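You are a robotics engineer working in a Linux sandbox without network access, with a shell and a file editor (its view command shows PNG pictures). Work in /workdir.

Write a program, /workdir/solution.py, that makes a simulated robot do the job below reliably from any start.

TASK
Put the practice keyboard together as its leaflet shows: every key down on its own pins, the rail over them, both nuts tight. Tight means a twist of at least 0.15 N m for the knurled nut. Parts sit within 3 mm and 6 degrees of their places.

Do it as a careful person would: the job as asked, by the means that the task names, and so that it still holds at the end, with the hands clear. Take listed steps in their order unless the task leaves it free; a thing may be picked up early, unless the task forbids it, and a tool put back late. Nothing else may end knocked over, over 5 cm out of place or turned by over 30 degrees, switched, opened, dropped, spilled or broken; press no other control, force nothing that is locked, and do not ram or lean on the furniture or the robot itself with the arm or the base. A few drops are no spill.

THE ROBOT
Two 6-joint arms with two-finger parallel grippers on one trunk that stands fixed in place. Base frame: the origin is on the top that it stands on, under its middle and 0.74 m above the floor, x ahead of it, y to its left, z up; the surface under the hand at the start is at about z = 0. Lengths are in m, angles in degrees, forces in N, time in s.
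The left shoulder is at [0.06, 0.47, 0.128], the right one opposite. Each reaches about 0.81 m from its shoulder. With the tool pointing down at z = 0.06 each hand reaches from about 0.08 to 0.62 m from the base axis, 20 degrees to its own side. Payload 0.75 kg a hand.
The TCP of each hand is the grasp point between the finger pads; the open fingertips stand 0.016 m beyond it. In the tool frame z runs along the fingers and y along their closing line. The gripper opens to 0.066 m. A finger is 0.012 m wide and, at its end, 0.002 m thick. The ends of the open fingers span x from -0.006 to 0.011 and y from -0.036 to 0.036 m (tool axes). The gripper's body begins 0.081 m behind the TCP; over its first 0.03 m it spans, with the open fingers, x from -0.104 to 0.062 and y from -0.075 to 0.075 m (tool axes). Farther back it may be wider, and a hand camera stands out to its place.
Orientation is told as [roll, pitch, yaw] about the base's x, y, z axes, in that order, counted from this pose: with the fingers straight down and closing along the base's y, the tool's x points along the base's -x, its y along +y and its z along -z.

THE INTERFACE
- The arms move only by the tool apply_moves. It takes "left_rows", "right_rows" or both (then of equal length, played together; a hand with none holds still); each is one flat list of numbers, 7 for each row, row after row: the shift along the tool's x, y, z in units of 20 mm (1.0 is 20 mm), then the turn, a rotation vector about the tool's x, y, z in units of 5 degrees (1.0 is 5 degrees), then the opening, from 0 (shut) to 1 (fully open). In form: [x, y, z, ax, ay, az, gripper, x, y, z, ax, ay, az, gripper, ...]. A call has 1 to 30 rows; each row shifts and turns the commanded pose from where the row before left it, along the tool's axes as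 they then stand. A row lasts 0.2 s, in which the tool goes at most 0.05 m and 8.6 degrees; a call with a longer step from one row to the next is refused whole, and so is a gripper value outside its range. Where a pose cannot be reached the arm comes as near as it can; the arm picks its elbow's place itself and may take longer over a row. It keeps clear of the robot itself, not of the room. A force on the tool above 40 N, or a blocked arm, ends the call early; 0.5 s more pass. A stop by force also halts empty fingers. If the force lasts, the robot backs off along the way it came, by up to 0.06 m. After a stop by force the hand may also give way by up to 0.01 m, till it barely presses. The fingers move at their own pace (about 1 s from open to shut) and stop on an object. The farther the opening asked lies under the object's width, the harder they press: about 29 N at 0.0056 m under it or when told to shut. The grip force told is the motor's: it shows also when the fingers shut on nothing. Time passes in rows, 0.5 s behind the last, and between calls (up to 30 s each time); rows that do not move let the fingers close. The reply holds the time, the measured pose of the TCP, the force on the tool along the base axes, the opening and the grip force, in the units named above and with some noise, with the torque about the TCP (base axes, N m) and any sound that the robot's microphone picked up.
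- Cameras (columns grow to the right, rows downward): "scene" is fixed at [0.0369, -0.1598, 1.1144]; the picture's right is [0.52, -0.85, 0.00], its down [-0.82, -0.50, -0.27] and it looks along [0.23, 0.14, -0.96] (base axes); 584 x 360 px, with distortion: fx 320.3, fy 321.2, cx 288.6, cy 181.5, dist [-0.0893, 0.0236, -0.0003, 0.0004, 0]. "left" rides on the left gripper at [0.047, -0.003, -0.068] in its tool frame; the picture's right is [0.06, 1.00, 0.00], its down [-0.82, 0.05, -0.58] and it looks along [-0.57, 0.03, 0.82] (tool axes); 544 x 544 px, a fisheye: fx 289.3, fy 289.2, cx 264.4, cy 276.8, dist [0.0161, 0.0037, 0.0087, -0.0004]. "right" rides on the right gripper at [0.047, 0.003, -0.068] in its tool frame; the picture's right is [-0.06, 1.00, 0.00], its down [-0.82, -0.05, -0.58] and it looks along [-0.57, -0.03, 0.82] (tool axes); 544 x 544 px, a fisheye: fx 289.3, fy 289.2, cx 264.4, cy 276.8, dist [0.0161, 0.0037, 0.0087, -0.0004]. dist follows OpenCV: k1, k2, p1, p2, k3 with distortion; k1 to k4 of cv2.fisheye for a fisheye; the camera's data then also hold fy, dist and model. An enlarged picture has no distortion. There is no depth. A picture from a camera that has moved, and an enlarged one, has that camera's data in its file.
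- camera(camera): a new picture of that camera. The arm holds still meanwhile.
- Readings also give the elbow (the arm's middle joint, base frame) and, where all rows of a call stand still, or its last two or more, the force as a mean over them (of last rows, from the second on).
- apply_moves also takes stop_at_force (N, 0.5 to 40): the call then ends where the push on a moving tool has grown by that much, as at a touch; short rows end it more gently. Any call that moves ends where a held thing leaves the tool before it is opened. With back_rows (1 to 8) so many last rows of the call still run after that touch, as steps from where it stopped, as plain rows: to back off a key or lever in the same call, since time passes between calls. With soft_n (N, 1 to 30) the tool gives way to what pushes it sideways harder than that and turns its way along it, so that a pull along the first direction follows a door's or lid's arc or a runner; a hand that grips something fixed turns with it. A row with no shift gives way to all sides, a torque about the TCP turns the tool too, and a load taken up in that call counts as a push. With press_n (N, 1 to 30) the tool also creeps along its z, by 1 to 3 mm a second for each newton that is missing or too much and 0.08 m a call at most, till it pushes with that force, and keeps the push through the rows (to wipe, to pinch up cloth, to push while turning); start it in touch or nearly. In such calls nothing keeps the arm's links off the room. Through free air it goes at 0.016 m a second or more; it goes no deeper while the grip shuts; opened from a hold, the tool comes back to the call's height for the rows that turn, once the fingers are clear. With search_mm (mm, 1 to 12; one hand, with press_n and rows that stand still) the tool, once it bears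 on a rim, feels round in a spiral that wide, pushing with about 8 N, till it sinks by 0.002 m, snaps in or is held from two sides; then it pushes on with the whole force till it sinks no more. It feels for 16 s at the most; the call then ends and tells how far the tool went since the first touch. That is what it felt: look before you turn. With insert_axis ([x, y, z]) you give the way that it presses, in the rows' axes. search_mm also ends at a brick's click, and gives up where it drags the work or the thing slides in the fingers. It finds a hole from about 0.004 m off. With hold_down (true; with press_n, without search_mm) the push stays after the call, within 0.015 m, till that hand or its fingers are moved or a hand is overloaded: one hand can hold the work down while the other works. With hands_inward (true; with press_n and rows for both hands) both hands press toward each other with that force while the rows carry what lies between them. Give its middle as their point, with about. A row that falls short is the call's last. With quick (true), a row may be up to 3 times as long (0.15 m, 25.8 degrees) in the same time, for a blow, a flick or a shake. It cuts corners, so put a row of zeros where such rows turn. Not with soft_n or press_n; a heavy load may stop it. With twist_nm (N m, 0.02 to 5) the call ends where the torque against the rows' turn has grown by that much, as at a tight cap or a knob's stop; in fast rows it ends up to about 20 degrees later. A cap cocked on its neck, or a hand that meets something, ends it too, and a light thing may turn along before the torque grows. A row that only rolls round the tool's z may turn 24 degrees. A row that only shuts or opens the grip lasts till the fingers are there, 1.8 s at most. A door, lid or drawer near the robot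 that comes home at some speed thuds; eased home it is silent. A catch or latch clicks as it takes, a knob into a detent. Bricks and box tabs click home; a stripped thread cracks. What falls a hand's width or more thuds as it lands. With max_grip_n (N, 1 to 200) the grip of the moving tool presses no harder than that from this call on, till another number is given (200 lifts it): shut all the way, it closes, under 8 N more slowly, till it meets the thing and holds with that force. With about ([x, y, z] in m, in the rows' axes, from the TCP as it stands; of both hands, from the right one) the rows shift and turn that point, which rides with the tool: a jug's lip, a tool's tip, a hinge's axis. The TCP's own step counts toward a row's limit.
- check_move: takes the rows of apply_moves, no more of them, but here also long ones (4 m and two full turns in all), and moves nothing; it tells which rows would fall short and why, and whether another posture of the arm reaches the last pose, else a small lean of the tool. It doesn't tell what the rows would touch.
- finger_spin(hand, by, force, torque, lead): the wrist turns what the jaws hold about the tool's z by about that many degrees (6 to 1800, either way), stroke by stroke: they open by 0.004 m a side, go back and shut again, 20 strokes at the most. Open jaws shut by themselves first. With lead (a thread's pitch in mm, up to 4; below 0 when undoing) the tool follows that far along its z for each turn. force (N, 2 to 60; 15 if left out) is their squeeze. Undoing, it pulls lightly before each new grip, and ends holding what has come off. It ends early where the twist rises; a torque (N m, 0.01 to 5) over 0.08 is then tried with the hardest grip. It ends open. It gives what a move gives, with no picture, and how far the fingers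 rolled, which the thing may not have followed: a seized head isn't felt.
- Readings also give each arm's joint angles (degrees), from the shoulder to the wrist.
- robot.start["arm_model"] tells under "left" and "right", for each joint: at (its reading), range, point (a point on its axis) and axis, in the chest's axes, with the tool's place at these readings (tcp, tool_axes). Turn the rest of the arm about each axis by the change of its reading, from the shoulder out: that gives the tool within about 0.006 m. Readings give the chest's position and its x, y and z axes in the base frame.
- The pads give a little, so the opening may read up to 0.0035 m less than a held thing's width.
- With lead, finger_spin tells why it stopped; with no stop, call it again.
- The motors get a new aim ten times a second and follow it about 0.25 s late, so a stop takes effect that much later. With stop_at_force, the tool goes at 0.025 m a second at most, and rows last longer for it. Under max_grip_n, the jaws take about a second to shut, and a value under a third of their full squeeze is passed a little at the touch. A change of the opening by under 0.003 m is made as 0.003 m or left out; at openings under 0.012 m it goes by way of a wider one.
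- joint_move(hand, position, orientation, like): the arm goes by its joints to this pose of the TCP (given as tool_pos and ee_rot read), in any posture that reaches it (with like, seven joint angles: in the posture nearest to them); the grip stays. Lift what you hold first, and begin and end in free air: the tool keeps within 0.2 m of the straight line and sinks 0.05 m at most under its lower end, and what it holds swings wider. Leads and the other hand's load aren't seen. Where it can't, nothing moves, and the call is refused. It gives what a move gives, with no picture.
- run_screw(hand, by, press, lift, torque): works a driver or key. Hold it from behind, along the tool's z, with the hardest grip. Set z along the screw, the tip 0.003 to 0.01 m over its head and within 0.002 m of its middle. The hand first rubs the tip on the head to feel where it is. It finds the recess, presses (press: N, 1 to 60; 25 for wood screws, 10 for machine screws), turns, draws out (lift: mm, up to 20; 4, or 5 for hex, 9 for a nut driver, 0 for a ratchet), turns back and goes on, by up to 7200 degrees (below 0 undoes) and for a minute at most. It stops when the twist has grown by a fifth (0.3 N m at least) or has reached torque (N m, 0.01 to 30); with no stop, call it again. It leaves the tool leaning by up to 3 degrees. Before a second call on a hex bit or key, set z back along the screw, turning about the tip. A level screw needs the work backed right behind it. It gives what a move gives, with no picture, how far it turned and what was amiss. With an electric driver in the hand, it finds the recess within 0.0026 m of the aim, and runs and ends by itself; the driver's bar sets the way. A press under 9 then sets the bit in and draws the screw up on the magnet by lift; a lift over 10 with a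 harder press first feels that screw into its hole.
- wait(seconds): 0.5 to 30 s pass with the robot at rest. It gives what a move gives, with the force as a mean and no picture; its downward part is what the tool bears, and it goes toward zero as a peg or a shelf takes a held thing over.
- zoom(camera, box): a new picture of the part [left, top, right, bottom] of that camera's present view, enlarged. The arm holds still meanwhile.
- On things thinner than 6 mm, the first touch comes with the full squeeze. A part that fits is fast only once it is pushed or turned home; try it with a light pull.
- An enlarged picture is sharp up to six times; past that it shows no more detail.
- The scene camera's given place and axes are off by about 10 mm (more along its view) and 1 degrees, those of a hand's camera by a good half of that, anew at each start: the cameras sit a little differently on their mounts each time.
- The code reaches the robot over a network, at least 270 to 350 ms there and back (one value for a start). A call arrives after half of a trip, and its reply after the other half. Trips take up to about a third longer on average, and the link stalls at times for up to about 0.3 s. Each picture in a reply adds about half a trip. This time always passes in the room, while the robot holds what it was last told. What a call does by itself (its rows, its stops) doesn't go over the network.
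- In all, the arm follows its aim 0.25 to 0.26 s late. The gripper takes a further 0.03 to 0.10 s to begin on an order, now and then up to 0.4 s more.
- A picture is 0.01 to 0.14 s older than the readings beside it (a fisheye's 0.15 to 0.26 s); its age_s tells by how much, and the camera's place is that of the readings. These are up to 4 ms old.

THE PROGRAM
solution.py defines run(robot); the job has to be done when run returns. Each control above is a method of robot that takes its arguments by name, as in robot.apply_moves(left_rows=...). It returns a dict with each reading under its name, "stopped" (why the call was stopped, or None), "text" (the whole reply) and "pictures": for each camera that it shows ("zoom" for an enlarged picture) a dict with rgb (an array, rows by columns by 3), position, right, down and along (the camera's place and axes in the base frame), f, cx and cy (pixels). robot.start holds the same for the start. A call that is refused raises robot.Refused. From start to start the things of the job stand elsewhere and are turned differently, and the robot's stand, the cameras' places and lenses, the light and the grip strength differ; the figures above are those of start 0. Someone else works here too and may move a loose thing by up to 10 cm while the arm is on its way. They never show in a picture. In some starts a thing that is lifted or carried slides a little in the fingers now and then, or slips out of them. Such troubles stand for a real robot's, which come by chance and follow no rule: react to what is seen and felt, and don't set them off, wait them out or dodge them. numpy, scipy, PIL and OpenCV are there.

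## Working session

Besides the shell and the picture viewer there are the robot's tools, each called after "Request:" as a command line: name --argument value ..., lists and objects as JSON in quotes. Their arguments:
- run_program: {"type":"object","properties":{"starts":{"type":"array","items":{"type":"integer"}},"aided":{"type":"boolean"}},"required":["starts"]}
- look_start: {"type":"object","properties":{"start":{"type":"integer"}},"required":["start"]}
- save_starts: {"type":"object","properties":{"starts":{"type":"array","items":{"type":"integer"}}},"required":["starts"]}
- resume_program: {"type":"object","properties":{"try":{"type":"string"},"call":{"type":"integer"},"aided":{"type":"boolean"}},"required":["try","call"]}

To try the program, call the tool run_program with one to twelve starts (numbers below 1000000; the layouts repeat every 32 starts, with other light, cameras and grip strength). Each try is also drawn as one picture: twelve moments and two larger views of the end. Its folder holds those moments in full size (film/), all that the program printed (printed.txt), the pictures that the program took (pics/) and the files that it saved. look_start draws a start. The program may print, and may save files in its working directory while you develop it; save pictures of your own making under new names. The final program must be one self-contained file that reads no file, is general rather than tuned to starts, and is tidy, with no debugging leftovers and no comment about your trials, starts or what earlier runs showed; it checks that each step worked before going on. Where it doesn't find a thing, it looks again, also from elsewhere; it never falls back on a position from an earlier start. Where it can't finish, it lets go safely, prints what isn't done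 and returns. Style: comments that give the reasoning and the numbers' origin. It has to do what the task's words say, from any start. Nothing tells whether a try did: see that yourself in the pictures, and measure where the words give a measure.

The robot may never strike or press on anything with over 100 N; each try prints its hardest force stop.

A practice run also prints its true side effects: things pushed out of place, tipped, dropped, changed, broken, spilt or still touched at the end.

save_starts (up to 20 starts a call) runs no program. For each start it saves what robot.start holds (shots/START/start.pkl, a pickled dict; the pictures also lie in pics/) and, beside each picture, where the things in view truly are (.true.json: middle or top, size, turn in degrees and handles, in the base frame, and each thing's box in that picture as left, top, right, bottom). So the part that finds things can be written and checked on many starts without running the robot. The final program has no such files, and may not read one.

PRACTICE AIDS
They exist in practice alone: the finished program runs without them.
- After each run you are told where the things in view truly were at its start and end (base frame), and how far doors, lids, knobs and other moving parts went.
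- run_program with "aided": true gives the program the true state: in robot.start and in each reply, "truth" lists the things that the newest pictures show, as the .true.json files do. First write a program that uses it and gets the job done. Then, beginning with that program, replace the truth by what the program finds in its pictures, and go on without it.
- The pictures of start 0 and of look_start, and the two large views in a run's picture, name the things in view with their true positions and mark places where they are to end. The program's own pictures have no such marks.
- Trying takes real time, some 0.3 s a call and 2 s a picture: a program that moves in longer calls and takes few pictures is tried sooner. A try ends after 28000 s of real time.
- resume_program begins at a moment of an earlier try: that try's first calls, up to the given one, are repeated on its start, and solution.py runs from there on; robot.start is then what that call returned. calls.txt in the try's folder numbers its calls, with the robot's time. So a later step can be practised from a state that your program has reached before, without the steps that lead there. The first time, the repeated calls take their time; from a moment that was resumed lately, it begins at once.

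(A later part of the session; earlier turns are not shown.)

```bash
cd /workdir; cat src/2_vision.py
```

```text
# ---------------------------------------------------------------- models of the parts
# Sizes are measured on the kit. Colours are its usual RGB; only their ratios are used.

COLOUR = dict(table=(205, 135, 78), plate=(175, 110, 70), felt=(85, 135, 80), cloth=(170, 58, 62),
              wood=(245, 220, 150), ivory=(255, 255, 245), ebony=(58, 50, 47), lead=(150, 140, 135),
              steel=(215, 210, 205), chrome=(215, 210, 205), hole=(60, 35, 20), slate=(75, 75, 77),
              black=(25, 25, 25), unknown=(np.nan,) * 3,
              red=(245, 85, 75), orange=(255, 165, 75), yellow=(255, 235, 90), green=(115, 205, 85),
              teal=(70, 200, 180), blue=(85, 135, 220), purple=(185, 100, 200), pink=(255, 190, 210))
SHADE = 0.65        # light comes from above, so sides are this much darker
NOTES = ['red', 'orange', 'yellow', 'green', 'teal', 'blue', 'purple', 'pink']
KEYS = NOTES + ['sharp']


def box(colour, x, y, z):
    return colour, (x, y, z), False


def disc(colour, x, y, radius, z):
    return colour, ((x - radius, x + radius), (y - radius, y + radius), z), True


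def about(middle, width):
    return middle - width / 2, middle + width / 2


class Shape:
    """Boxes and upright discs, with points and directions sampled along their edges."""

    def __init__(self, parts, step=2.5):
        self.parts = parts
        self.colour = np.array([COLOUR[part[0]] for part in parts], float)
        # Chrome sides mirror the table.
        self.shaded = np.where([[part[0] == 'chrome'] for part in parts], COLOUR['table'], SHADE * self.colour)
        self.box = np.array([part[1] for part in parts], float)
        self.round = np.array([part[2] for part in parts])
        self.bounds = np.array([self.box[..., 0].min(0), self.box[..., 1].max(0)])
        self.middle, self.size = self.bounds.mean(0), self.bounds[1] - self.bounds[0]
        points, tangents = [], []
        for span, is_round in zip(self.box, self.round):
            size = span[:, 1] - span[:, 0]
            levels = span[2][int(size[2] < 2):]     # a thin layer has one outline only
            if is_round:
                a = np.linspace(0, 2 * np.pi, int(5 * size[0] / step) + 4, endpoint=False)
                rim = span[:2].mean(1) + size[0] / 2 * np.c_[np.cos(a), np.sin(a)]
                points += [np.c_[rim, z + 0 * a] for z in levels]
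                tangents += [np.c_[-np.sin(a), np.cos(a), 0 * a]] * len(levels)
                continue
            for axis in np.flatnonzero(size >= 3):
                along = np.linspace(*span[axis], max(2, int(size[axis] / step)) + 2)[1:-1]
                lines = [span[0], span[1], levels]
                lines[axis] = along
                points.append(np.stack(np.meshgrid(*lines), -1).reshape(-1, 3))
                tangents.append(np.tile(np.eye(3)[axis], (len(points[-1]), 1)))
        self.points, self.tangents = np.vstack(points), np.vstack(tangents)

    def distance(self, points):
        """How far each point is from the shape."""
        beyond = np.maximum(self.box[..., 0] - points[..., None, :], points[..., None, :] - self.box[..., 1])
        return np.linalg.norm(np.maximum(beyond, 0), axis=-1).min(-1)

    def lie(self, roll):
        """Its pose at rest on the table when rolled about its length: on the facet of its hull under its middle."""
        corners = [(x, y, z) for xs, ys, zs in self.box for x in xs for y in ys for z in zs]
        facets = ConvexHull(moved(turn('y', roll), corners)).equations
        facets = facets[facets[:, 2] < -0.5]
        *normal, offset = facets[np.argmin(facets @ turn('y', roll) @ np.r_[self.middle, 1] / facets[:, 2])]
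        return shift(z=-offset) @ nudge(np.r_[0, 0, 0, np.cross(normal, [0, 0, -1]) / RAD]) @ turn('y', roll)

    def cast(self, T, eye, rays):
        """Depth and colour where rays first meet the shape at pose T."""
        origin, rays = moved(inv(T), eye), rays @ T[:3, :3]
        with np.errstate(all='ignore'):
            t = (self.box - origin[:, None]).astype(np.float32) / rays[:, None, :, None].astype(np.float32)
            near, far = np.minimum(t[..., 0], t[..., 1]), np.maximum(t[..., 0], t[..., 1])
            enter, leave = near.max(2), far.min(2)
            spans = self.box[self.round]
            centre, radius = spans[:, :2].mean(2) - origin[:2], (spans[:, 0, 1] - spans[:, 0, 0]) / 2
            square = (rays[:, :2]**2).sum(1)[:, None]
            middle = rays[:, :2] @ centre.T / square
            half = np.sqrt(middle**2 - ((centre**2).sum(1) - radius**2) / square)
            enter[:, self.round] = np.maximum(enter[:, self.round], middle - half)
            leave[:, self.round] = np.minimum(leave[:, self.round], middle + half)
            enter = np.where((enter < leave) & (enter > 0), enter, np.inf)
            first = enter.argmin(1)
            depth, near = (a[np.arange(len(rays)), first] for a in (enter, near))
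            outward = (origin + depth[:, None] * rays - self.box[first].mean(2)) * [1, 1, 0]
            normal = np.where(depth[:, None] > near.max(1, keepdims=True), unit(outward),
                              -np.sign(rays) * np.eye(3)[near.argmax(1)])
        return depth, np.where(normal @ T[2, :3, None] > 0.5, self.colour[first], self.shaded[first])


def cast(scene, eye, rays):
    """Depth and colour where rays first meet a list of (shape, pose)."""
    depth, colour = np.full(len(rays), np.inf), np.full((len(rays), 3), np.nan)
    for shape, T in scene:
        with np.errstate(all='ignore'):     # only rays that meet the shape's bounding box are worth casting
            t = (shape.bounds - moved(inv(T), eye))[:, None] / (rays @ T[:3, :3])
        near = np.flatnonzero(np.maximum(np.minimum(*t).max(1), 0) < np.minimum(np.maximum(*t).min(1), depth))
        if len(near):
            d, c = shape.cast(T, eye, rays[near])
            nearer = d < depth[near]
            depth[near[nearer]], colour[near[nearer]] = d[nearer], c[nearer]
    return depth, colour


class Group:
    """A list of (shape, pose) that is matched and fitted as one shape."""

    def __init__(self, members):
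        self.members = members
        self.points = np.vstack([moved(T, shape.points[::2]) for shape, T in members])
        self.tangents = np.vstack([shape.tangents[::2] @ T[:3, :3].T for shape, T in members])
        self.bounds = np.array([self.points.min(0) - 1, self.points.max(0) + 1])

    def cast(self, T, eye, rays):
        return cast([(shape, T @ U) for shape, U in self.members], eye, rays)


# The bed's frame: origin under its middle, x to the player's right, y from the front to the back.
PLATE, STUD_X, STUD_Y, POST_TOP, STUD_TOP = 12., 108., 31.3, 49., 75.
PIN_Y, PIN_TOP, KEY_SEAT = 9.3, 46.3, 24.
HEAD_X = dict(zip(NOTES, -82.25 + 23.5 * np.arange(8)))
PIN_X = dict(zip(NOTES, (-86.95, -58.75, -30.55, -16.79, 10.07, 36.93, 63.79, 82.25)))
SHARP_X = (-72.85, -44.65, -3.36, 23.5, 50.36)
TAIL_WIDTH = dict(zip(NOTES, (13, 13, 13, 12.3, 12.3, 12.3, 12.3, 22.4)))

TABLE = Shape([box('table', (-2000, 2000), (-2000, 2000), (-20, 0))], step=1000)
BED = Shape([box('plate', (-120, 120), (-119, 119), (0, PLATE)),
             box('ivory', (-94, 94), (-117, -104), (PLATE, PLATE + 0.1)),
             box('felt', (-95, 95), (-95, -32.8), (PLATE, PLATE + 1)),
             box('cloth', (-95, 95), about(PIN_Y, 7.8), (PLATE, 23)),
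             box('felt', (-95, 95), (84.5, 107), (PLATE, 22.6))]
            + [box('plate', about(x, 20.5), about(STUD_Y, 25), (PLATE, POST_TOP)) for x in (-STUD_X, STUD_X)]
            + [disc('steel', x, STUD_Y, 3, (POST_TOP, STUD_TOP)) for x in (-STUD_X, STUD_X)]
            + [box(note, about(HEAD_X[note], 20), (-115.8, -105.1), (PLATE, PLATE + 0.2)) for note in NOTES])
# The three rows of pins, made wide enough not to get between the corners of a finger unnoticed.
PIN_ROWS = Shape([box('steel', (-90, 90), about(y, 14), (PLATE, top)) for y, top in ((-80.7, 29), (-40.7, 29), (PIN_Y, PIN_TOP))])


def white_key(note, dot):
    """A key's frame lies like the bed's, with its origin at the lower end of the balance hole."""
    x = HEAD_X[note] - PIN_X[note]
    head, tail = about(x, 22.4 + GLARE), about(0, TAIL_WIDTH[note] + GLARE)
    return Shape([box('wood', tail, (-62.5, 99.6), (0, WOOD)), box('wood', head, (-111.9, -62.5), (0, WOOD)),
                  box('ivory', tail, (-62.5, -8.3), (WOOD, IVORY)), box('ivory', head, (-111.9, -62.5), (WOOD, IVORY)),
                  disc(dot, x, DOT_Y, 7.9, (IVORY, IVORY + 0.1)), disc('lead', 0, 84.7, 4.3, (WOOD, WOOD + 0.1)), HOLE])


GLARE = 0.3     # pale things look this much wider than they are, and dark ones narrower
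WOOD, IVORY, EBONY, DOT_Y = 15.5, 16.9, 27.4, -94.9
HOLE = box('hole', (-2.2, 2.2), (-3.5, 2.2), (WOOD, WOOD + 0.1))
ANY_WHITE = white_key('orange', 'ivory')     # the D's head is in the middle of where the others' are
SHAPES = {note: white_key(note, note) for note in NOTES}
SHAPES['sharp'] = Shape([box('wood', about(0, 11.5 + GLARE), (-60, 99.6), (0, WOOD)),
                         box('ebony', about(0, 9.6), (-60.6, -9.3), (WOOD, EBONY)),
                         disc('lead', 0, 84.7, 3.8, (WOOD, WOOD + 0.1)), HOLE])
SHAPES['rail'] = Shape([box('slate', about(0, 22 - GLARE), about(0, 240 - GLARE), (0, 12))]
                       + [disc('black', 0, y, 3.85, (12, 12.1)) for y in (-STUD_X, STUD_X)])
SHAPES['nut'] = Shape([disc('chrome', 0, 0, 8, (0, 4)), disc('chrome', 0, 0, 12.5, (4, 14)),
                       disc('hole', 0, 0, 3, (-0.1, 14.1))], step=1.5)


def fingers(opening):
    """The fingers in the tool's frame, as steps that widen, and draw apart, toward the gripper's body."""
    steps = [((-6, 7), (0, 4), (6, 16)), ((-8, 10), (0, 9), (-6, 6)), ((-10, 13), (1, 14), (-18, -6)),
             ((-12, 17), (2.5, 20), (-32, -18)), ((-14, 20), (4, 24), (-46, -32)), ((-16, 16), (6, 60), (-80, -46)),
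             ((16, 28), (11, 60), (-80, -46))]
    return Shape([box('unknown', x, sorted(s * (opening / 2 + np.array(y))), z) for x, y, z in steps for s in (-1, 1)]
                 + [box('unknown', (-104, 30), (-75, 75), (-111, -75))], step=20)


# ---------------------------------------------------------------- pictures

class View:
    """A fisheye or enlarged picture with the camera's pose, and the fingers that stand in its way."""

    def __init__(self, picture, arm, q):
        self.rgb = np.asarray(picture['rgb'], np.float32)
        self.size = np.array(self.rgb.shape[1::-1])
        self.focal = np.array([picture['f'], picture.get('fy', picture['f'])])
        self.centre = np.array([picture['cx'], picture['cy']])
        self.fisheye = picture['dist'] if picture.get('model') == 'fisheye' else None
        self.arm, self.q, self.fingers = arm, q, fingers(arm.width)
        self.renewed()

    def renewed(self):
        """The view with its place reckoned from the arm's errors as they are known now."""
        self.pose, self.tool = self.arm.true_camera(self.q, self.arm.errors), self.arm.true_tool(self.q, self.arm.errors)
        return self

    def bend(self, angle):
        return angle * np.polyval(np.r_[self.fisheye[::-1], 1], angle**2)

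    def project(self, points):
        X = moved(inv(self.pose), points)
        if self.fisheye is None:
            return self.centre + self.focal * X[..., :2] / np.maximum(X[..., 2:], 1e-3)
        r = np.linalg.norm(X[..., :2], axis=-1, keepdims=True) + 1e-9
        return self.centre + self.focal * X[..., :2] / r * self.bend(np.minimum(np.arctan2(r, X[..., 2:]), 1.6))

    def rays(self, pixels):
        m = (pixels - self.centre) / self.focal
        r = np.linalg.norm(m, axis=1, keepdims=True) + 1e-9
        angles = np.linspace(0, 1.6, 400)
        angle = np.arctan(r) if self.fisheye is None else np.interp(r, self.bend(angles), angles)
        return np.c_[m / r * np.sin(angle), np.cos(angle)] @ self.pose[:3, :3].T

    def inside(self, pixels, margin=4):
        ok = ((pixels >= margin) & (pixels <= self.size - 1 - margin)).all(-1)
        # The fisheye's corners are black beyond a circle of 300 pixels.
        return ok if self.fisheye is None else ok & (np.linalg.norm(pixels - self.centre, axis=-1) < 300 - margin)

    def at(self, pixels):
        pixels = pixels.astype(np.float32)
        return cv2.remap(self.rgb, pixels[..., 0], pixels[..., 1], cv2.INTER_LINEAR, borderMode=cv2.BORDER_REPLICATE)

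    def expect(self, scene, pixels):
        """Depth and colour that a list of (shape, pose) would give at these pixels."""
        return cast(scene + [(self.fingers, self.tool)], self.pose[:3, 3], self.rays(pixels))


def contrast(a, b):
    """Relative colour step from b to a. Brightness counts for a third only, as shadows change it."""
    step = 2 * (a - b) / (a + b + 20)
    return step - 0.65 * step.mean(-1, keepdims=True)


def find_edges(view, shape, T, others, reach):
    """For each visible edge point, the four best colour steps within reach across the edge."""
    points = moved(T, shape.points)
    pixels = view.project(points)
    distance = np.linalg.norm(points - view.pose[:3, 3], axis=1)
    scene = [(shape, T)] + others + [(TABLE, np.eye(4))]
    index = np.flatnonzero(view.inside(pixels))
    index = index[view.expect(scene, pixels[index])[0] > distance[index] - 0.8]
    points, pixels, scale = points[index], pixels[index], view.focal[0] / distance[index]
    tangent = view.project(points + shape.tangents[index] @ T[:3, :3].T) - pixels
    length = np.linalg.norm(tangent, axis=1)
    tangent /= length[:, None] + 1e-9
    normal = tangent[:, ::-1] * [1, -1]
    wanted = contrast(view.expect(scene, pixels + 1.5 * normal)[1], view.expect(scene, pixels - 1.5 * normal)[1])
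    strength = np.linalg.norm(wanted, axis=1)
    usable = (strength > 0.15) & (length > 0.3 * scale)
    if usable.sum() < 8:
        return None
    index, pixels, tangent, normal, wanted, strength, scale = (
        a[usable] for a in (index, pixels, tangent, normal, wanted, strength, scale))

    span = int(np.clip(reach * np.median(scale), 3, 60))
    across = np.arange(-span - 3, span + 3.01, 0.5)
    line = pixels[:, None] + across[:, None] * normal[:, None]
    profile = sum(view.at(line + k * tangent[:, None]) for k in (-1.5, -0.5, 0.5, 1.5)) / 4
    seen = contrast(profile[:, 11:-1], profile[:, 1:-11])
    alike = (seen * wanted[:, None]).sum(2) / strength[:, None]
    cosine = alike / (np.linalg.norm(seen, axis=2) + 0.02)
    score = np.clip(1.5 * alike / strength[:, None], 0, 1) * np.clip((cosine - 0.5) / 0.35, 0, 1)
    # The edge lies where the slope peaks; a parabola through three samples places it between them.
    slope = np.linalg.norm(profile[:, 7:-3] - profile[:, 3:-7], axis=2)
    a, b, c = slope[:, :-2], slope[:, 1:-1], slope[:, 2:]
    score *= (b >= a) & (b > c) & view.inside(line[:, 6:-6], 2)
    offset = across[6:-6] + 0.25 * np.clip((a - c) / np.minimum(a - 2 * b + c, -1e-6), -1, 1)
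    best = np.argsort(-score * np.exp(-0.3 * (offset / span)**2), axis=1)[:, :4]
    return (shape.points[index], pixels, normal, scale,
            np.take_along_axis(offset, best, 1), np.take_along_axis(score, best, 1))


def fit(views, shape, guess, spread, others=(), reaches=(8, 3, 1.2)):
    """Lays a shape's edges on those in some pictures, starting from a guess.

    spread holds the guess's standard deviations: across, along and up, then the turns about these.
    Returns the pose, the share of the edge points that were found, the pose's information matrix, and the points' number.
    """
    spread = np.array(spread, float)[[2, 1, 0, 5, 4, 3] if roll_of(guess) % 180 else slice(6)]
    T, prior = guess, np.diag(1 / spread**2)
    for reach in reaches:
        edges = [(view, found) for view in views if (found := find_edges(view, shape, T, list(others), reach))]
        if not edges:
            return guess, 0., prior, 0
        pixels, normal, scale, offset, score = (np.concatenate(a) for a in zip(*(found[1:] for _, found in edges)))

        def across(U):
            seen = np.concatenate([view.project(moved(U, found[0])) for view, found in edges])
            return ((seen - pixels) * normal).sum(1)

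        for blur in np.geomspace(reach / 2, reach / 5, 6):
            now = across(T)
            J = np.stack([(across(T @ nudge(d)) - now) / 0.02 for d in 0.02 * np.eye(6)], 1)
            sigma = np.hypot(blur * scale, 0.6)
            miss = offset - now[:, None]
            vote = score * np.exp(-0.5 * (miss / sigma[:, None])**2)
            support = vote.sum(1)
            # Neighbouring points share their errors, so six of them count as one.
            weight = support / (support + 0.15) / sigma**2 / 6
            information = prior + J.T @ (J * weight[:, None])
            pull = J.T @ (weight * (vote * miss).sum(1) / (support + 1e-9)) - prior @ gap(guess, T)
            T = T @ nudge(np.linalg.solve(information, pull))
    return T, np.mean(support > 0.3), information, len(support)
```

```bash
cd /workdir; cat src/4_map.py src/5_cal.py src/6_room.py
```

```text
# ---------------------------------------------------------------- finding things from above

CELL = 2.
GRID = np.stack(np.meshgrid(np.arange(-100, 760, CELL), np.arange(-800, 800, CELL), indexing='ij'), -1)


def table_colour(view):
    """The brown that fills most of a picture. Colours are taken relative to it, which cancels the light."""
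    r, g, b = (pixels := view.rgb[::4, ::4].reshape(-1, 3)).T
    brown = pixels[(g > 0.52 * r) & (g < 0.82 * r) & (b < 0.8 * g) & (r > 70)]
    return np.percentile(brown, 60, axis=0) if len(brown) > 200 else np.array(COLOUR['table'], float)


def from_above(view, height):
    """The picture laid on a level plane, and how steeply it sees each cell (0: not at all)."""
    points = np.dstack([GRID, np.full(GRID.shape[:2], height)])
    pixels = view.project(points)
    coarse = np.stack(np.meshgrid(*[np.arange(2., n, 4) for n in view.size]), -1)
    hidden = np.isfinite(view.expect([], coarse.reshape(-1, 2))[0]).reshape(coarse.shape[:2])
    hidden = cv2.dilate(hidden.astype(np.uint8), np.ones((5, 5)))
    hidden = cv2.remap(hidden, *(pixels / 4).astype(np.float32).transpose(2, 0, 1), cv2.INTER_NEAREST)
    rays = view.pose[:3, 3] - points
    steep = rays[..., 2] / np.linalg.norm(rays, axis=2)
    return view.at(pixels) / table_colour(view), steep * (view.inside(pixels) & (hidden == 0) & (steep > 0.4))


def mosaic(views, height):
    """Each cell from the view that sees it most steeply; unseen cells pass for bare table."""
    image, best = np.ones(GRID.shape[:2] + (3,), np.float32), np.zeros(GRID.shape[:2])
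    for view in views:
        colours, steep = from_above(view, height)
        better = steep > best
        image[better], best[better] = colours[better], steep[better]
    return image


def tint(relative):
    """Two colour ratios, which shadows leave alone, and a little of the brightness. Bare table gives zeros."""
    red, green, blue = np.moveaxis(np.log(relative + 0.02), -1, 0)
    # Limited to ivory's values, or a few cells of bright colour would outweigh a whole key.
    return np.dstack([2 * (green - red), blue - red, 0.4 * green]).clip(-1, 1).astype(np.float32)


def template(shape):
    """A shape's tint from above with a rim of table, and where the first cell is in the shape's frame."""
    low, high = shape.bounds[:, :2]
    rim = 10
    x, y = (np.arange(a - rim, b + rim + 1, CELL) for a, b in zip(low, high))
    eye = np.array([0.01, 0.01, 5000])
    rays = np.stack(np.meshgrid(x, y, 0, indexing='ij'), -1).reshape(-1, 3) - eye
    depth, colour = shape.cast(np.eye(4), eye, rays / eye[2])
    colour = np.where(np.isfinite(depth)[:, None], colour / COLOUR['table'], 1)
    return cv2.blur(tint(colour.reshape(len(x), len(y), 3)), (2, 2)), np.array([x[0], y[0]]) - CELL / 2


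def matches(image, shape, count=1, step=4):
    """Where an upright shape best matches a mosaic: (correlation, pose), the best first."""
    pattern, corner = template(shape)
    seen = np.argwhere((image != 1).any(2))
    outline = cv2.convexHull(seen.astype(np.int32))[:, 0] * CELL + GRID[0, 0]
    # A little noise keeps the faint grain of the table from matching anything.
    image = tint(image) + np.random.default_rng(0).normal(0, 0.06, image.shape).astype(np.float32)
    found = []
    for yaw in range(0, 360, step):
        R = turn('z', yaw)[:2, :2]
        low, high = (outline @ R).min(0) - 30, (outline @ R).max(0) + 30
        size = np.maximum((high - low) / CELL, pattern.shape[:2]).astype(int)
        warp = np.c_[R[::-1, ::-1], ((R @ low - GRID[0, 0]) / CELL)[::-1]]
        turned = cv2.warpAffine(image, warp, tuple(size[::-1]), flags=cv2.INTER_LINEAR | cv2.WARP_INVERSE_MAP,
                                borderMode=cv2.BORDER_REPLICATE)
        score = cv2.matchTemplate(turned, pattern, cv2.TM_CCOEFF_NORMED)
        peaks = np.argwhere((score == cv2.dilate(score, np.ones((9, 9)))) & (score > 0.35))
        found += [(score[tuple(cell)], flat(*R @ (low + CELL * cell - corner), yaw)) for cell in peaks]
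    best = []
    for score, T in sorted(found, key=lambda match: -match[0]):
        if len(best) < count and all(shape.distance(moved(inv(U) @ T, shape.middle)) > 6 for _, U in best):
            best.append((score, T))
    return best


def end_for_end(shape, T):
    middle = moved(T, shape.middle)
    return shift(*middle) @ turn('z', 180) @ shift(*-middle) @ T


def erase(image, scene):
    """Paints known things out of a mosaic, so that they can't be taken for others."""
    for shape, T in scene:
        (x0, y0, z0), (x1, y1, z1) = shape.bounds + [[-4], [4]]
        corners = moved(T, [(x, y, z) for x in (x0, x1) for y in (y0, y1) for z in (z0, z1)])
        cells = np.rint((corners[:, :2] - GRID[0, 0]) / CELL).astype(np.int32)
        cv2.fillConvexPoly(image, cv2.convexHull(cells[:, ::-1].copy()), (1.001,) * 3)


def best_views(views, shape, T, count):
    """The views that show the most of a shape, and from the closest."""
    def worth(view):
        points = moved(T, shape.points[::10])
        pixels = view.project(points)
        seen = view.inside(pixels) & np.isinf(view.expect([], pixels)[0])
        return np.sum(seen / np.linalg.norm(points - view.pose[:3, 3], axis=1)**2)

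    return sorted(views, key=worth, reverse=True)[:count]


def dot_likeness(views, note, T):
    """Cosine between a note's colour and that of a key's dot, both as steps from the white beside it.

    A dot that doesn't show tells nothing, and gets a middling value.
    """
    angles = np.arange(16) * np.pi / 8
    ring, x = np.c_[np.cos(angles), np.sin(angles), 0 * angles], HEAD_X[note] - PIN_X[note]
    # The letter takes up the dot's inner 5 mm.
    rings = moved(T, [6.3 * ring + (x, DOT_Y, IVORY), 5 * ring + (x, DOT_Y + 20, IVORY)])
    for view in sorted(views, key=lambda view: np.linalg.norm(view.pose[:3, 3] - rings[0, 0])):
        pixels = view.project(rings)
        if (unit(view.pose[:3, 3] - rings[0, 0]) @ T[:3, 2] > 0.45 and view.inside(pixels).all()
                and np.isinf(view.expect([], pixels.reshape(-1, 2))[0]).all()):
            seen = contrast(*np.median(view.at(pixels), 1))
            return seen @ unit(contrast(np.array(COLOUR[note]), np.array(COLOUR['ivory']))) / (np.linalg.norm(seen) + 0.02)
    return 0.7


def unmoved(before, view, T):
    """Whether a held key at T shows its hole and its lead within 0.5 mm of where an earlier picture did.

    The camera rides with the hand, so unlike the key's outline this doesn't depend on what lies behind it.
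    """
    for middle in (-4, 84):
        pixels = view.project(moved(T, [[(x, middle + y, WOOD) for y in np.arange(-12, 12, 0.25)] for x in range(-2, 3)]))
        old, new = (np.diff(cv2.blur(v.at(pixels).mean((0, 2))[None], (5, 1))) for v in (before, view))
        score = cv2.matchTemplate(new, old[:, 12:-12], cv2.TM_CCORR_NORMED)[0]
        if abs(score.argmax() - 12) > 2 or score.max() < 0.8 or not view.inside(pixels).all():
            return False
    return True


def slot_filled(views, T):
    """Between its neighbours a sharp has few clear edges. It is there if its tail is as pale as theirs."""
    points, shares = moved(T, [[(x, y, WOOD) for y in range(10, 75, 4)] for x in (-13, 0, 13)]), []
    for view in views:
        pixels = view.project(points)
        shows = (view.inside(pixels) & np.isinf(view.expect([], pixels.reshape(-1, 2))[0]).reshape(3, -1))
        left, tail, right = view.at(pixels).sum(2) * shows
        if (shows := shows[1] & (shows[0] | shows[2])).sum() > 4:
            shares.append(np.median(tail[shows] / np.maximum(left, right)[shows]))
    print('  slot', np.array(shares))  # DBG
    return min(shares, default=0) > 0.75


# ---------------------------------------------------------------- finding things that lie anyhow

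def unexplained(view, scene, shape):
    """For every second pixel: how much better a shape's colours suit it than the known scene's (-1 to 1), and depth."""
    pixels = np.stack(np.meshgrid(*[np.arange(0., n, 2) for n in view.size]), -1)
    depth, colour = view.expect(scene + [(TABLE, np.eye(4))], pixels.reshape(-1, 2))
    seen = tint(view.at(pixels) / table_colour(view))
    known = tint(np.nan_to_num(colour / COLOUR['table'], nan=1).reshape(seen.shape))
    # The known scene may be off by two pixels.
    misfit = np.min([np.linalg.norm(seen - np.roll(known, off, (0, 1)), axis=2) for off in product((-1, 0, 1), repeat=2)], 0)
    palette = shape.colour[np.ptp(shape.box[:, :2], axis=2).max(1) > 20]
    palette = tint(np.r_[palette, SHADE * palette][None] / COLOUR['table'])
    gain = np.clip((misfit - np.linalg.norm(seen[:, :, None] - palette, axis=3).min(2)) / 0.3, -1, 1)
    gain = cv2.GaussianBlur(gain, (0, 0), 1.5)
    # A patch far larger than the shape (a leaflet, the room) tells nothing. A stick fills a third of this window.
    crowd = cv2.blur(np.maximum(gain, 0), (41, 41)) * (1.4 if shape.size[1] > 50 else 3.5)
    return np.minimum(gain, np.maximum(gain - crowd, 0)), depth.reshape(gain.shape)


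def axes(views, scene, shape, allowed, count):
    """Frames whose y lies along a stretch as long as the shape that all views show as unexplained."""
    maps, random = [unexplained(view, scene, shape) for view in views], np.random.default_rng(0)

    def evidence(points):
        total, seen = 0, 0
        for view, (gain, depth) in zip(views, maps):
            pixels = view.project(points)
            cells = tuple(np.moveaxis(np.clip(pixels / 2, 0, view.size // 2 - 1).round().astype(int), -1, 0)[::-1])
            shows = view.inside(pixels) & (np.linalg.norm(points - view.pose[:3, 3], axis=-1) < np.minimum(depth[cells] - 4, 450))
            total, seen = total + shows * gain[cells], seen + shows
        return total / np.maximum(seen, 3)

    seeds = np.zeros((0, 3))
    for view, (gain, _) in zip(views, maps):
        rays = view.rays(2. * random.permutation(np.argwhere(gain > 0.2)).repeat(4, 0)[:30000, ::-1])
        points = view.pose[:3, 3] + rays * (random.uniform(4, 85, (len(rays), 1)) - view.pose[2, 3]) / rays[:, 2:]
        points = points[evidence(points) > 0.2]
        seeds = np.r_[seeds, points[allowed(points)]]
    length, found = shape.size[1] - 10, []
    while len(found) < count and len(seeds):
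        # Lines through pairs of seeds are bred for a few rounds: the best 40 get 25 jittered offspring each.
        middle, other = random.choice(seeds, (2, 5000))
        way = other - middle + random.normal(0, 1, middle.shape)
        middle = middle + way / 2 * (length > 50)
        for spread in (6, 4, 3, 2, 1, 0):
            way = unit(way)
            line = middle[:, None] + np.linspace(-0.5, 0.5, 21)[:, None] * length * way[:, None]
            score = evidence(line)
            for T in found:
                score[(abs(moved(inv(T), line)) < (14, length / 2 + 10, 14)).all(-1)] = 0
            score = score.mean(1) - (line[..., 2].min(1) < 4) - (abs(way[:, 2]) > 0.4)
            middle, way = (a[np.argsort(-score)[:40]].repeat(25, 0) for a in (middle, way))
            middle += spread * (random.normal(0, 0.6, way.shape) + way * random.normal(0, length / 60, (len(way), 1)))
            way += random.normal(0, spread / length, way.shape)
        (x, y, z), middle = way[0], middle[0]
        if length < 50:
            middle = np.mean([middle, *seeds[np.linalg.norm(seeds - middle, axis=1) < 18]], 0)
        found.append(shift(*middle) @ turn('z', np.arctan2(-x, y) / RAD) @ turn('x', np.arcsin(z) / RAD))
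        seeds = seeds[(abs(moved(inv(found[-1]), seeds)) > (18, length / 2 + 10, 18)).any(1)]
    return found

# ---------------------------------------------------------------- calibration

# Standard deviations of Arm.errors, after the sizes that the robot's description gives for them.
ERROR_SPREAD = np.array([2, 0.5, 0.5, 3, 3, 3, 6, 6, 6, 0.7, 0.7, 0.7, 1, 1, 1])


def calibrate(sightings, bed):
    """Sets the arms' errors so that all sightings agree on one level bed, and returns its pose.

    A sighting is a view, the bed's pose in that camera's frame, and that pose's information matrix.
    """
    arms = list(dict.fromkeys(view.arm for view, _, _ in sightings))
    floor = np.diag(np.square([0.3, 0.3, 0.3, 0.15, 0.15, 0.15]))    # what the joint model leaves over
    weights = [np.linalg.cholesky(np.linalg.inv(np.linalg.inv(H) + floor)).T for _, _, H in sightings]

    def misfit(x):
        errors = dict(zip(arms, x[3:].reshape(-1, 15)))
        rows = [W @ gap(view.arm.true_camera(view.q, errors[view.arm]) @ seen, flat(*x[:3]))
                for (view, seen, _), W in zip(sightings, weights)]
        # A sighting that is far off counts less and less, as it is likely a wrong fit.
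        rows = [row / (1 + row @ row / 25)**0.25 for row in rows]
        return np.concatenate(rows + [e / ERROR_SPREAD for e in errors.values()])

    x = least_squares(misfit, np.concatenate([bed[:2, 3], [yaw_of(bed)]] + [arm.errors for arm in arms])).x
    for arm, errors in zip(arms, x[3:].reshape(-1, 15)):
        arm.errors = errors
    return flat(*x[:3])


# ---------------------------------------------------------------- where the hands may go

# The hand's outline in the tool's frame, measured in the other hand's pictures: the fingers' cross-sections as
# (z, x from, x to, thickness), then corners of the fingers' rail, the camera, the bracket behind, and the wrist.
FINGER = [(16, -6, 6, 2), (8, -6, 8, 5.5), (0, -8, 10, 9), (-10, -10, 14, 13), (-20, -13, 18, 17), (-30, -17, 21, 20),
          (-40, -22, 24, 22), (-55, -30, 30, 22)]
BODY = np.array([(x, y, z) for xs, half, zs in (((-25, 25), 76, (-75, -103)), ((62,), 22, (-66, -95)),
                                                ((-118, -60), 30, (-94, -140)), ((-40, 40), 40, (-225,)))
                 for x in xs for y in np.linspace(-half, half, 5) for z in zs])
CARD_LEAN, CARD_TOP = 0.3, 340.     # the leaflets lean back by 20 degrees; 0.3 leaves a reserve


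def hand_points(opening):
    return np.r_[BODY, [(x, s * (opening / 2 + y), z) for z, *xs, thick in FINGER
                        for x in xs for y in (0, thick) for s in (-1, 1)]]


def reachable(arm, T):
    """Within the joints' ranges, and with the elbow bent enough to leave room for lag and corrections."""
    q = arm.joints_for(T)
    return (q > [-125, -50, 30, -80, 15, -170]).all() and (q < [125, 66, 150, 80, 121, 170]).all()


def card_feet(image):
    """Points along the lower edges of the standing leaflets: long straight steps from table to a deep pale area."""
    pale = np.interp(tint(image)[..., :2].mean(2), (0.2, 0.45), (0, 1))

    def band(near, far):
        return np.mean([np.roll(pale, -k, 0) for k in range(int(near / CELL), int(far / CELL))], 0)

    # Drawings darken up to 60 % of a leaflet's face. Each cell of a run has to earn 0.35, so a run ends with its edge.
    far_side = (GRID[:, 0, 0] >= 400) & (GRID[:, 0, 0] <= 640)
    edge = (np.minimum(band(0, 10), 2.5 * band(30, 110)) - band(-10, 0) - 0.35)[far_side]
    edge[[0, -1]] = -1
    rows, columns = np.indices(edge.shape)
    lines = np.vstack([np.rint(rows + slope * (columns - columns.mean())).clip(0, len(edge) - 1).astype(np.int16)
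                       for slope in np.arange(-0.1, 0.1, 0.005)])
    feet = np.zeros((0, 2))
    for _ in range(6):
        sums = np.cumsum(edge[lines, columns[0]], 1)
        gain = sums - np.minimum.accumulate(sums, 1)
        line, last = np.unravel_index(gain.argmax(), gain.shape)
        if gain[line, last] > 20:
            run = np.linspace(sums[line, :last].argmin(), last, 70).astype(int)
            feet = np.r_[feet, GRID[far_side][lines[line, run], run]]
            edge[:, run[0]:last + 1] = -1
    return feet


def clearances(points, feet):
    """How far each point is from the leaflets, the robot's mast and the feet of its arms."""
    mast = np.hypot(points[:, 0], points[:, 1]) - np.where(points[:, 2] < 90, 50, 30)
    stands = np.hypot(points[:, 0] - SHOULDER['left'][0], abs(points[:, 1]) - SHOULDER['left'][1]) - 90
    ahead = feet[:, 0] + CARD_LEAN * points[:, 2:] - points[:, :1]
    cards = np.hypot(np.maximum(ahead, 0), points[:, 1:2] - feet[:, 1]).min(1, initial=np.inf)
    return np.min([mast, stands, np.where(points[:, 2] < CARD_TOP, cards, np.inf)], 0)


def clearance(points, feet):
    return clearances(points, feet).min()


def viewpoints(arm, target, feet, low, high, seed=0):
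    """Up to 100 safe tool poses that look down on a point, with the camera between low and high of it."""
    random, poses = np.random.default_rng(seed), []
    for _ in range(3000):
        x, y, z = away = random.uniform(low, high)
        T = tool_pose(target + away, np.arctan2(-y, -x) / RAD, -np.arctan2(np.hypot(x, y), z) / RAD)
        # Tipped by 10 degrees, the camera has the point well clear of the fingers.
        T = T @ turn('z', random.uniform(-180, 180)) @ turn('y', 10) @ shift(*-MOUNT[arm.side][:3, 3])
        if np.hypot(x, y) < 1.2 * z and reachable(arm, T) and reachable(arm, T @ shift(z=15)) and T[2, 3] > 140 and T[0, 3] > 100 \
                and clearance(moved(T, hand_points(WIDE)), feet) > 50:
            poses.append(T)
            if len(poses) == 100:
                break
    return poses


def bed_viewpoints(arm, bed, feet, count):
    """Tool poses that look at the bed and, taken together, tell the most about the arm's errors."""
    poses, jacobians = viewpoints(arm, bed[:3, 3], feet, (-220, -450, 190), (120, 450, 380)), []
    for q in map(arm.joints_for, poses):
        seen = inv(arm.true_camera(q, arm.errors)) @ bed
        J = np.array([gap(bed, arm.true_camera(q, arm.errors + e) @ seen) for e in np.diag(ERROR_SPREAD)]).T
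        # A fit is good to about 0.5 mm and 0.2 degrees from 250 mm away, and worse from farther.
        noise = np.repeat([0.5, 0.2], 3) * (np.linalg.norm(seen[:3, 3]) / 250)**1.5
        jacobians.append(np.c_[J, 50 * np.eye(6)[:, [0, 1, 5]]] / noise[:, None])
    information, chosen = np.eye(18), []
    for _ in range(min(count, len(poses))):
        best = np.argmax([np.linalg.slogdet(information + J.T @ J)[1] for J in jacobians])
        J = jacobians.pop(best)
        information += J.T @ J
        chosen.append(poses.pop(best))
    return sorted(chosen, key=lambda T: arm.joints_for(T)[5])
```

```bash
cd /workdir; cat src/7_plan.py; cat dev/ed.py dev/x2.py dev/mk.sh
```

```text
# ---------------------------------------------------------------- planning

CARRY = 125.        # the TCP's height on the way: a held part then passes about 35 above the studs
LAY_BY = 3.         # the cost of laying a part down on the way; a grasp that leans by 20 degrees costs 1
NUT_WIDTH = 23.5    # as the pads read it: they sink into the knurl
GAP = 7.            # room between each open finger and the part; the hand lands within 2 or 3 mm of its aim


class Part:
    def __init__(self, kind):
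        self.kind, self.shape = kind, SHAPES[kind]
        self.pose = None        # None while it has to be looked for
        self.seat = None        # its pose in the bed's frame once it is in place
        self.fresh = False      # whether it has only just been found

    def at_rest(self):
        """Its pose laid exactly on the table, unless it is too far from that to be lying there."""
        lie = self.shape.lie(roll_of(self.pose))
        T = self.pose @ inv(lie)
        return levelled(T) @ lie if T[2, 3] < 7 and T[2, 2] > np.cos(4 * RAD) else self.pose

    def spine(self):
        return moved(self.pose, self.shape.middle + np.linspace(-0.5, 0.5, 25)[:, None] * self.shape.size * [0, 1, 0])


class Grasp:
    """A way to hold a part. Only a fine one shows the camera enough, and leaves room, to fit the part to the bed."""

    def __init__(self, lie, tips, width, cost, yaw, pitch=0, roll=0, room=GAP):
        self.lie, self.y, self.width, self.opening = lie, tips[1], width, width + 2 * room
        self.pose = turn('y', -lie) @ tool_pose(tips, yaw, pitch, roll) @ shift(z=-TIP)
        self.fine = lie == cost == roll == 0 and abs(pitch) <= 20
        self.lean = np.hypot(pitch, roll)
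        self.cost = cost + (pitch / 20)**2 + (roll / 10)**2 + 0.3 * (yaw < 0) + (GAP - room)
        self.outline = hand_points(self.opening)
        # Once lifted, a part turns flat against the pads.
        self.lifted = Grasp(lie, tips, width, cost, yaw, pitch) if roll else self


def nut_grasps(lie):
    """A tipped nut gets a quarter turn about the line between the pads: taken leaning one way, set down the other.

    The hand can lean by 40 degrees toward its bracket and by 50 toward its camera before either meets the table.
    """
    x, z, yaws = {0: (0, 4, range(0, 360, 30)), 180: (0, -10, range(0, 360, 30)), 90: (9, -2, (0, 180))}[lie]
    found = [Grasp(lie, (x, 0, z), NUT_WIDTH, 12 * (lie > 0), yaw, pitch) for pitch in (0, -20, 20, -30, 30) for yaw in yaws]
    for yaw, (side, pitch) in product(yaws if lie == 180 else [0] * (lie == 90), ((0, 40), (180, -50))):
        # The fingertips end 2.5 mm past the nut's axis, and their lower corner stays 2 mm over the table.
        tips = moved(turn('z', yaw), (-2.5, 0, -7.5)) if lie == 180 else np.array([7, 0, -2.5])
        found.insert(0, grasp := Grasp(lie, tips, NUT_WIDTH, -(pitch / 20)**2, yaw + side, pitch))
        after = moved(turn('y', -90), (-2.5, 0, -7.5) if lie == 180 else tips)
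        grasp.lifted = Grasp(lie - 90, after, NUT_WIDTH, 0, side, pitch - 90 * np.sign(pitch))
    return found


@lru_cache(None)
def grasps(kind, lie):
    """All grasps for a kind of part, from places along it given as (fingertips' x, y and z, width, cost)."""
    if kind == 'nut':
        return nut_grasps(lie)
    width, height = {'rail': (22, 12), 'sharp': (11.5, 16)}.get(kind) or (TAIL_WIDTH[kind], 16)
    side = round(np.sin(lie * RAD))
    floor = {0: 0, 180: -height}.get(lie, -width / 2)
    if lie == 180:
        places = [(0, y, 1 - 0.6 * height, width, cost) for y, cost in ((15, 1), (60, 2), (35, 2), (88, 6))]
    elif lie:
        places = [(side * height / 2, y, 3.5 - width / 2, height, cost) for y, cost in ((30, 0), (10, 1), (60, 1), (88, 6))]
        places.append((side * 14, -48, -2, 28, 6) if kind == 'sharp' else (side * height / 2, -85, 3.5 - width / 2, IVORY, 6))
    elif kind == 'rail':
        places = [(0, y, 3.5, width, abs(y) / 40) for y in (0, -30, 30, -60, 60, -90, 90)]
    elif kind == 'sharp':
        places = [(0, -20, 19, 10, 0), (0, -48, 18, 10, 4), (0, 15, 7, width, 1), (0, 45, 7, width, 2), (0, 88, 6, width, 6)]
    else:
        # Beside the F and the high C there is no gap for a finger, so they are held higher up.
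        places = [(0, -18, 10 if kind in ('green', 'pink') else 7, width, 0), (0, -48, 7, width, 2), (0, 20, 7, width, 1),
                  (0, 50, 7, width, 3), (0, 88, 6, width, 8)]
    if kind in NOTES and not side:
        places.append((np.cos(lie * RAD) * (HEAD_X[kind] - PIN_X[kind]), -95, floor + 6, 22.4, 8))
    found = []
    for (x, y, z, across, cost), yaw, pitch, roll in product(places, (90, -90), (0, -10, 10, -20, 20, -30, 30, -40, 40),
                                                             (0, -12, 12, -24, 24)):
        # A leaning hand's lowest corner stays 2 mm over the table, and its higher finger must still get 3.5 mm of the side.
        tip, cant = abs(np.sin(pitch * RAD)), abs(np.sin(roll * RAD))
        if 2 + (across + GAP) * cant < (width if side else height) - 3.5:
            tips = x, y, max(z, floor + 2 + 6 * tip + (across / 2 + GAP) * cant)
            found += [Grasp(lie, tips, across, cost, yaw, pitch, roll, room)
                      for room in (GAP, GAP / 2)[:1 + (roll == 0 and pitch in (0, -20, 20))]]
    return sorted(found, key=lambda grasp: grasp.cost)


def raised(T):
    """The tool's pose lifted to where it, and what it holds, passes over everything but the leaflets."""
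    return shift(z=max(0, CARRY - T[2, 3])) @ T


def ranked(options):
    return sorted((option for option in options if option[0] < np.inf), key=lambda option: option[0])


class Table:
    """What stands where, and which moves that allows."""

    def __init__(self, arms, kinds):
        self.arms, self.parts = arms, [Part(kind) for kind in kinds]
        self.bed, self.feet = None, np.zeros((0, 2))

    def other(self, arm):
        return self.arms[arm is self.arms[0]]

    def loose(self):
        return [part for part in self.parts if part.pose is not None and part.seat is None]

    def scene(self, without=None):
        return [(BED, self.bed)] + [(part.shape, part.pose) for part in self.parts
                                    if part is not without and part.pose is not None]

    def room(self, points, without=None):
        """How far each point is from the nearest thing."""
        return np.min([shape.distance(moved(inv(T), points))
                       for shape, T in self.scene(without) + [(PIN_ROWS, self.bed)]], axis=0)

    def effort(self, arm, part, pose, grasp, on_bed=False):
        """The cost of having the hand on a part at that pose: tight room and a stretched arm count. inf: can't."""
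        T = pose @ grasp.pose
        stretch = np.linalg.norm(moved(raised(T), [0, 0, -HAND]) - SHOULDER[arm.side])
        if stretch > 600 or not (reachable(arm, T) and reachable(arm, raised(T))):
            return np.inf
        points = moved(T, grasp.outline)
        room = min(clearance(points, self.feet) - 10, points[:len(BODY), 2].min() - 5)
        if not on_bed:
            room = self.room(points[points[:, 2] < STUD_TOP + 10], part).min(initial=room)
        return np.inf if room < 1.5 or points[:, 2].min() < -2 else max(0, stretch - 570) / 15 + max(0, 7 - room)**2 / 8

    def on_pin(self, part):
        off = gap(self.bed @ shift(0, PIN_Y, KEY_SEAT), part.pose)
        return part.kind in KEYS and abs(off[[1, 5]]).max() < 4 and abs(off[0]) < 100 and -5 < off[2] < 18 and not roll_of(part.pose)

    def on_bed(self, part):
        return BED.distance(moved(inv(self.bed), part.spine() * [1, 1, 0])).min() < 2

    def covered(self, part):
        above = part.spine()[:, None] + [(0, 0, 14), (0, 0, 24), (0, 0, 34)]
        return any(other.shape.distance(moved(inv(other.pose), above)).min() < 2 for other in self.loose() if other is not part)

    def takes(self, part):
        """(cost, arm, grasp) for all ways to pick a part up, the cheapest first. None while another lies on it."""
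        if self.covered(part):
            return []
        on_pins = self.on_pin(part)
        return ranked((grasp.cost + self.effort(arm, part, part.pose, grasp, on_pins and grasp.fine), arm, grasp)
                      for arm in self.arms for grasp in grasps(part.kind, roll_of(part.pose)))

    def free_places(self, part):
        """(cost, pose) for places near the middle where a part could lie well clear of everything else."""
        x, y, yaw = np.random.default_rng(0).uniform((60, -330, 0), (520, 330, 360), (6000, 3)).T
        poses = np.array([flat(*place) for place in zip(x, y, yaw)])
        low, high = part.shape.bounds
        spine = np.array([((low[0] + high[0]) / 2, y, 5) for y in np.linspace(low[1], high[1], 12)])
        points = np.array([moved(T, spine) for T in poses])
        room = self.room(points, part).min(1) - (high[0] - low[0]) / 2
        return [(max(0, 22 - r) / 6, T) for T, P, r in zip(poses, points, room)
                if r > 10 and clearance(P, self.feet) > 25]

    def route(self, part, seats):
        """(cost, arm, grasp, seat, lay-by) for an upright part's next move.

        It goes to one of the seats, or else to a place on the table from where a better grasp can get it there.
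        """
        def cheapest(options, pose, limit, lifted=False):
            best = np.inf, None, None, None
            for cost, arm, grasp, *seat in options:
                if cost >= min(limit, best[0]):
                    break
                cost += self.effort(arm, part, pose, grasp.lifted if lifted else grasp, on_pins and pose is part.pose)
                if cost < min(limit, best[0]):
                    best = cost, arm, grasp, seat[0] if seat else None
            return best

        takes, on_pins = self.takes(part)[:60], self.on_pin(part)
        # A leaning hand has to swing round with a nut, where an upright one only rolls its wrist.
        swing = 0.25 * (part.kind == 'nut')
        puts = ranked((grasp.cost + swing * grasp.lean + self.effort(arm, part, self.bed @ seat, grasp, True), arm, grasp, seat)
                      for seat in seats for arm in self.arms for grasp in grasps(part.kind, 0) if grasp.fine)
        best = *cheapest(puts if takes else [], part.pose, np.inf), None
        if takes and puts and best[0] > LAY_BY:
            # Where one lay-by won't do, any place that a plain grasp reaches is a start.
            plain = [(3 * LAY_BY + puts[0][0], arm, grasp) for arm in self.arms for grasp in grasps(part.kind, 0)[:2]]
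            for cost, pose in self.free_places(part):
                cost += LAY_BY
                cost += min(cheapest(puts, pose, best[0] - cost - takes[0][0])[0],
                            cheapest(plain, pose, best[0] - cost - takes[0][0])[0] + abs(pose[1, 3]) / 100)
                if cost < best[0]:
                    first, arm, grasp, _ = cheapest(takes, pose, best[0] - cost, True)
                    if arm:
                        best = first + cost, arm, grasp, None, pose
        return best

    def meeting(self, giver, part, grasp):
        """A pose in the air, and the other hand's grasp, to take over a tipped part by its neighbouring faces.

        The hands lean 45 degrees each toward their own sides, which keeps their bodies apart; the fingers
        cross, so they stay 45 mm from each other along the part.
        """
        lie = 90 if grasp.lie == 180 else 0
        between = {90: 45, 180: 135, 270: 315}[grasp.lie]
        for second in grasps(part.kind, lie):
            if grasp.lean <= 20 and second.lean == 0 and abs(second.y - grasp.y) >= 45:
                for yaw in (90, -90):
                    pose = flat(280, 0, yaw, CARRY + 15) @ turn('y', between)
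                    if (pose @ grasp.pose)[1, 2] * SIGN[giver.side] < 0 and reachable(giver, pose @ grasp.pose) \
                            and reachable(self.other(giver), pose @ second.pose):
                        return pose, second
        return None

    def stroke(self, arm, stud, pose):
        """The longest clockwise run of tool poses about a stud that starts from this pose at some yaw."""
        best, run = [], []
        for yaw in range(720, 0, -7):
            T = turn('z', yaw) @ pose
            U = shift(*stud) @ T
            free = (reachable(arm, U) and reachable(arm, shift(z=25) @ U) and abs(arm.joints_for(U)[5]) < 160
                    and clearance(moved(U, hand_points(WIDE)), self.feet) > 10)
            run = run + [T] if free else []
            best = max(best, run, key=len)
        return best
def sub(f,*pairs):
    import glob
    f=glob.glob(f'/workdir/src/{f}*')[0]; s=open(f).read()
    for a,b in zip(pairs[::2],pairs[1::2]):
        assert s.count(a)==1,(f,s.count(a),a[:70])
        s=s.replace(a,b)
    open(f,'w').write(s)
def cut(f,a,b,new):
    import glob
    f=glob.glob(f'/workdir/src/{f}*')[0]; s=open(f).read()
    assert s.count(a)==1,(f,s.count(a),a[:70]); i=s.index(a); j=s.index(b,i+1) if b else len(s)
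    open(f,'w').write(s[:i]+new+s[j:])


import pickle,builtins,traceback,time
np.set_printoptions(precision=2,suppress=True,linewidth=200)
LOG=[]; TRUTH=[]; TAG=['']
def _look(self):
    r=self.robot.camera(camera=self.side); p=r['pictures'][self.side]; v=self.view(p)
    LOG.append(dict(tag=TAG[0],side=self.side,q=v.q,pic={k:x for k,x in p.items() if k!='rgb'},width=self.width,errors=self.errors.copy(),fits=[],truth=r.get('truth'),t=self.reply.get('t'),jpg=cv2.imencode('.jpg',np.ascontiguousarray(p['rgb'])[...,::-1],[cv2.IMWRITE_JPEG_QUALITY,95,cv2.IMWRITE_JPEG_SAMPLING_FACTOR,cv2.IMWRITE_JPEG_SAMPLING_FACTOR_444])[1]))
    v.n=len(LOG)-1; v.log=LOG[-1]; TRUTH.append(r.get('truth') or []); return v
Arm.look=_look
def print(*a):
    with open('log.txt','a') as f: builtins.print(*a,file=f)
    if isinstance(a[0],str) and (': ' in a[0] or a[0].startswith('The key')): builtins.print(a[0][:110],*a[1:],'@',len(LOG))
def gs(g):
    R=Rotation.from_matrix((turn('y',g.lie)@g.pose@turn('y',180))[:3,:3]).as_euler('ZYX',degrees=True); return '%d/%d/%d/%d'%(g.y,*R.round())
def named(truth,part): return [k for k in truth or [] if k['name'].split()[0]==part.kind or part.kind in('rail','nut') and part.kind in k['name']]
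def tr(arm,part):
    K=named(arm.reply.get('truth'),part) or named(TRUTH[-1] if TRUTH else [],part)
    if not K: return ''
    k=min(K,key=lambda k:np.linalg.norm(1000*np.array(k['centre'])-arm.tool[:3,3])); return (k['centre'],k['tilt'],k['yaw'])
def err(part):
    c=moved(part.pose,part.shape.bounds.mean(0)); K=[k for t in TRUTH[-20:] for k in named(t,part)] or [k for t in TRUTH for k in named(t,part)]
    return 'err %.0f'%min((np.linalg.norm(1000*np.array(k['centre'])-c) for k in K),default=-1)
_install=Job.install
def install(self,kind,seats):
    TAG[0]=kind; self.save(); return _install(self,kind,seats)
Job.install=install
def save(self):
    STATES.append(dict(n=len(LOG),t=max(a.reply['t'] for a in self.arms),bed=self.bed,feet=self.feet,parts=[(p.kind,p.pose,p.seat) for p in self.parts],arms=[(a.errors,a.lag.copy(),a.picture_shift) for a in self.arms]))
Job.save=save; STATES=[]
_recover=Job.recover
def recover(self): self.save(); return _recover(self)
Job.recover=recover
CALLS=[]
_play=Arm.play
def play(self,commands,**o):
    c0=self.command.copy(); ok=False
    try: _play(self,commands,**o); ok=True
    finally:
        r=self.reply; CALLS.append((self.side,len(LOG),r['t'],np.array([c0,*commands],np.float32),self.q.copy(),self.lag.copy(),r[self.side+'_force'],r[self.side+'_ft_torque'],self.width,self.opening))
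        if not ok and 'torque grew' not in r['text']: print('    TEXT',r['text'][:400].replace('\n',' | '),self.q-commands[-1])
Arm.play=play
_run=run
def run(robot):
    try: _run(robot)
    except SystemError: pass
    except Exception: builtins.print(traceback.format_exc()[-260:])
    finally: pickle.dump(LOG[:150],open('log.pkl','wb')); pickle.dump(LOG[150:],open('log2.pkl','wb')); pickle.dump(CALLS,open('calls.pkl','wb')); pickle.dump(STATES,open('states.pkl','wb')); builtins.print('cpu %.0f'%time.process_time())
#!/bin/bash
# usage: dev/mk.sh part-files... < extra
cd /workdir
( for f in "$@"; do cat src/$f*.py; done; cat ) > solution.py
```

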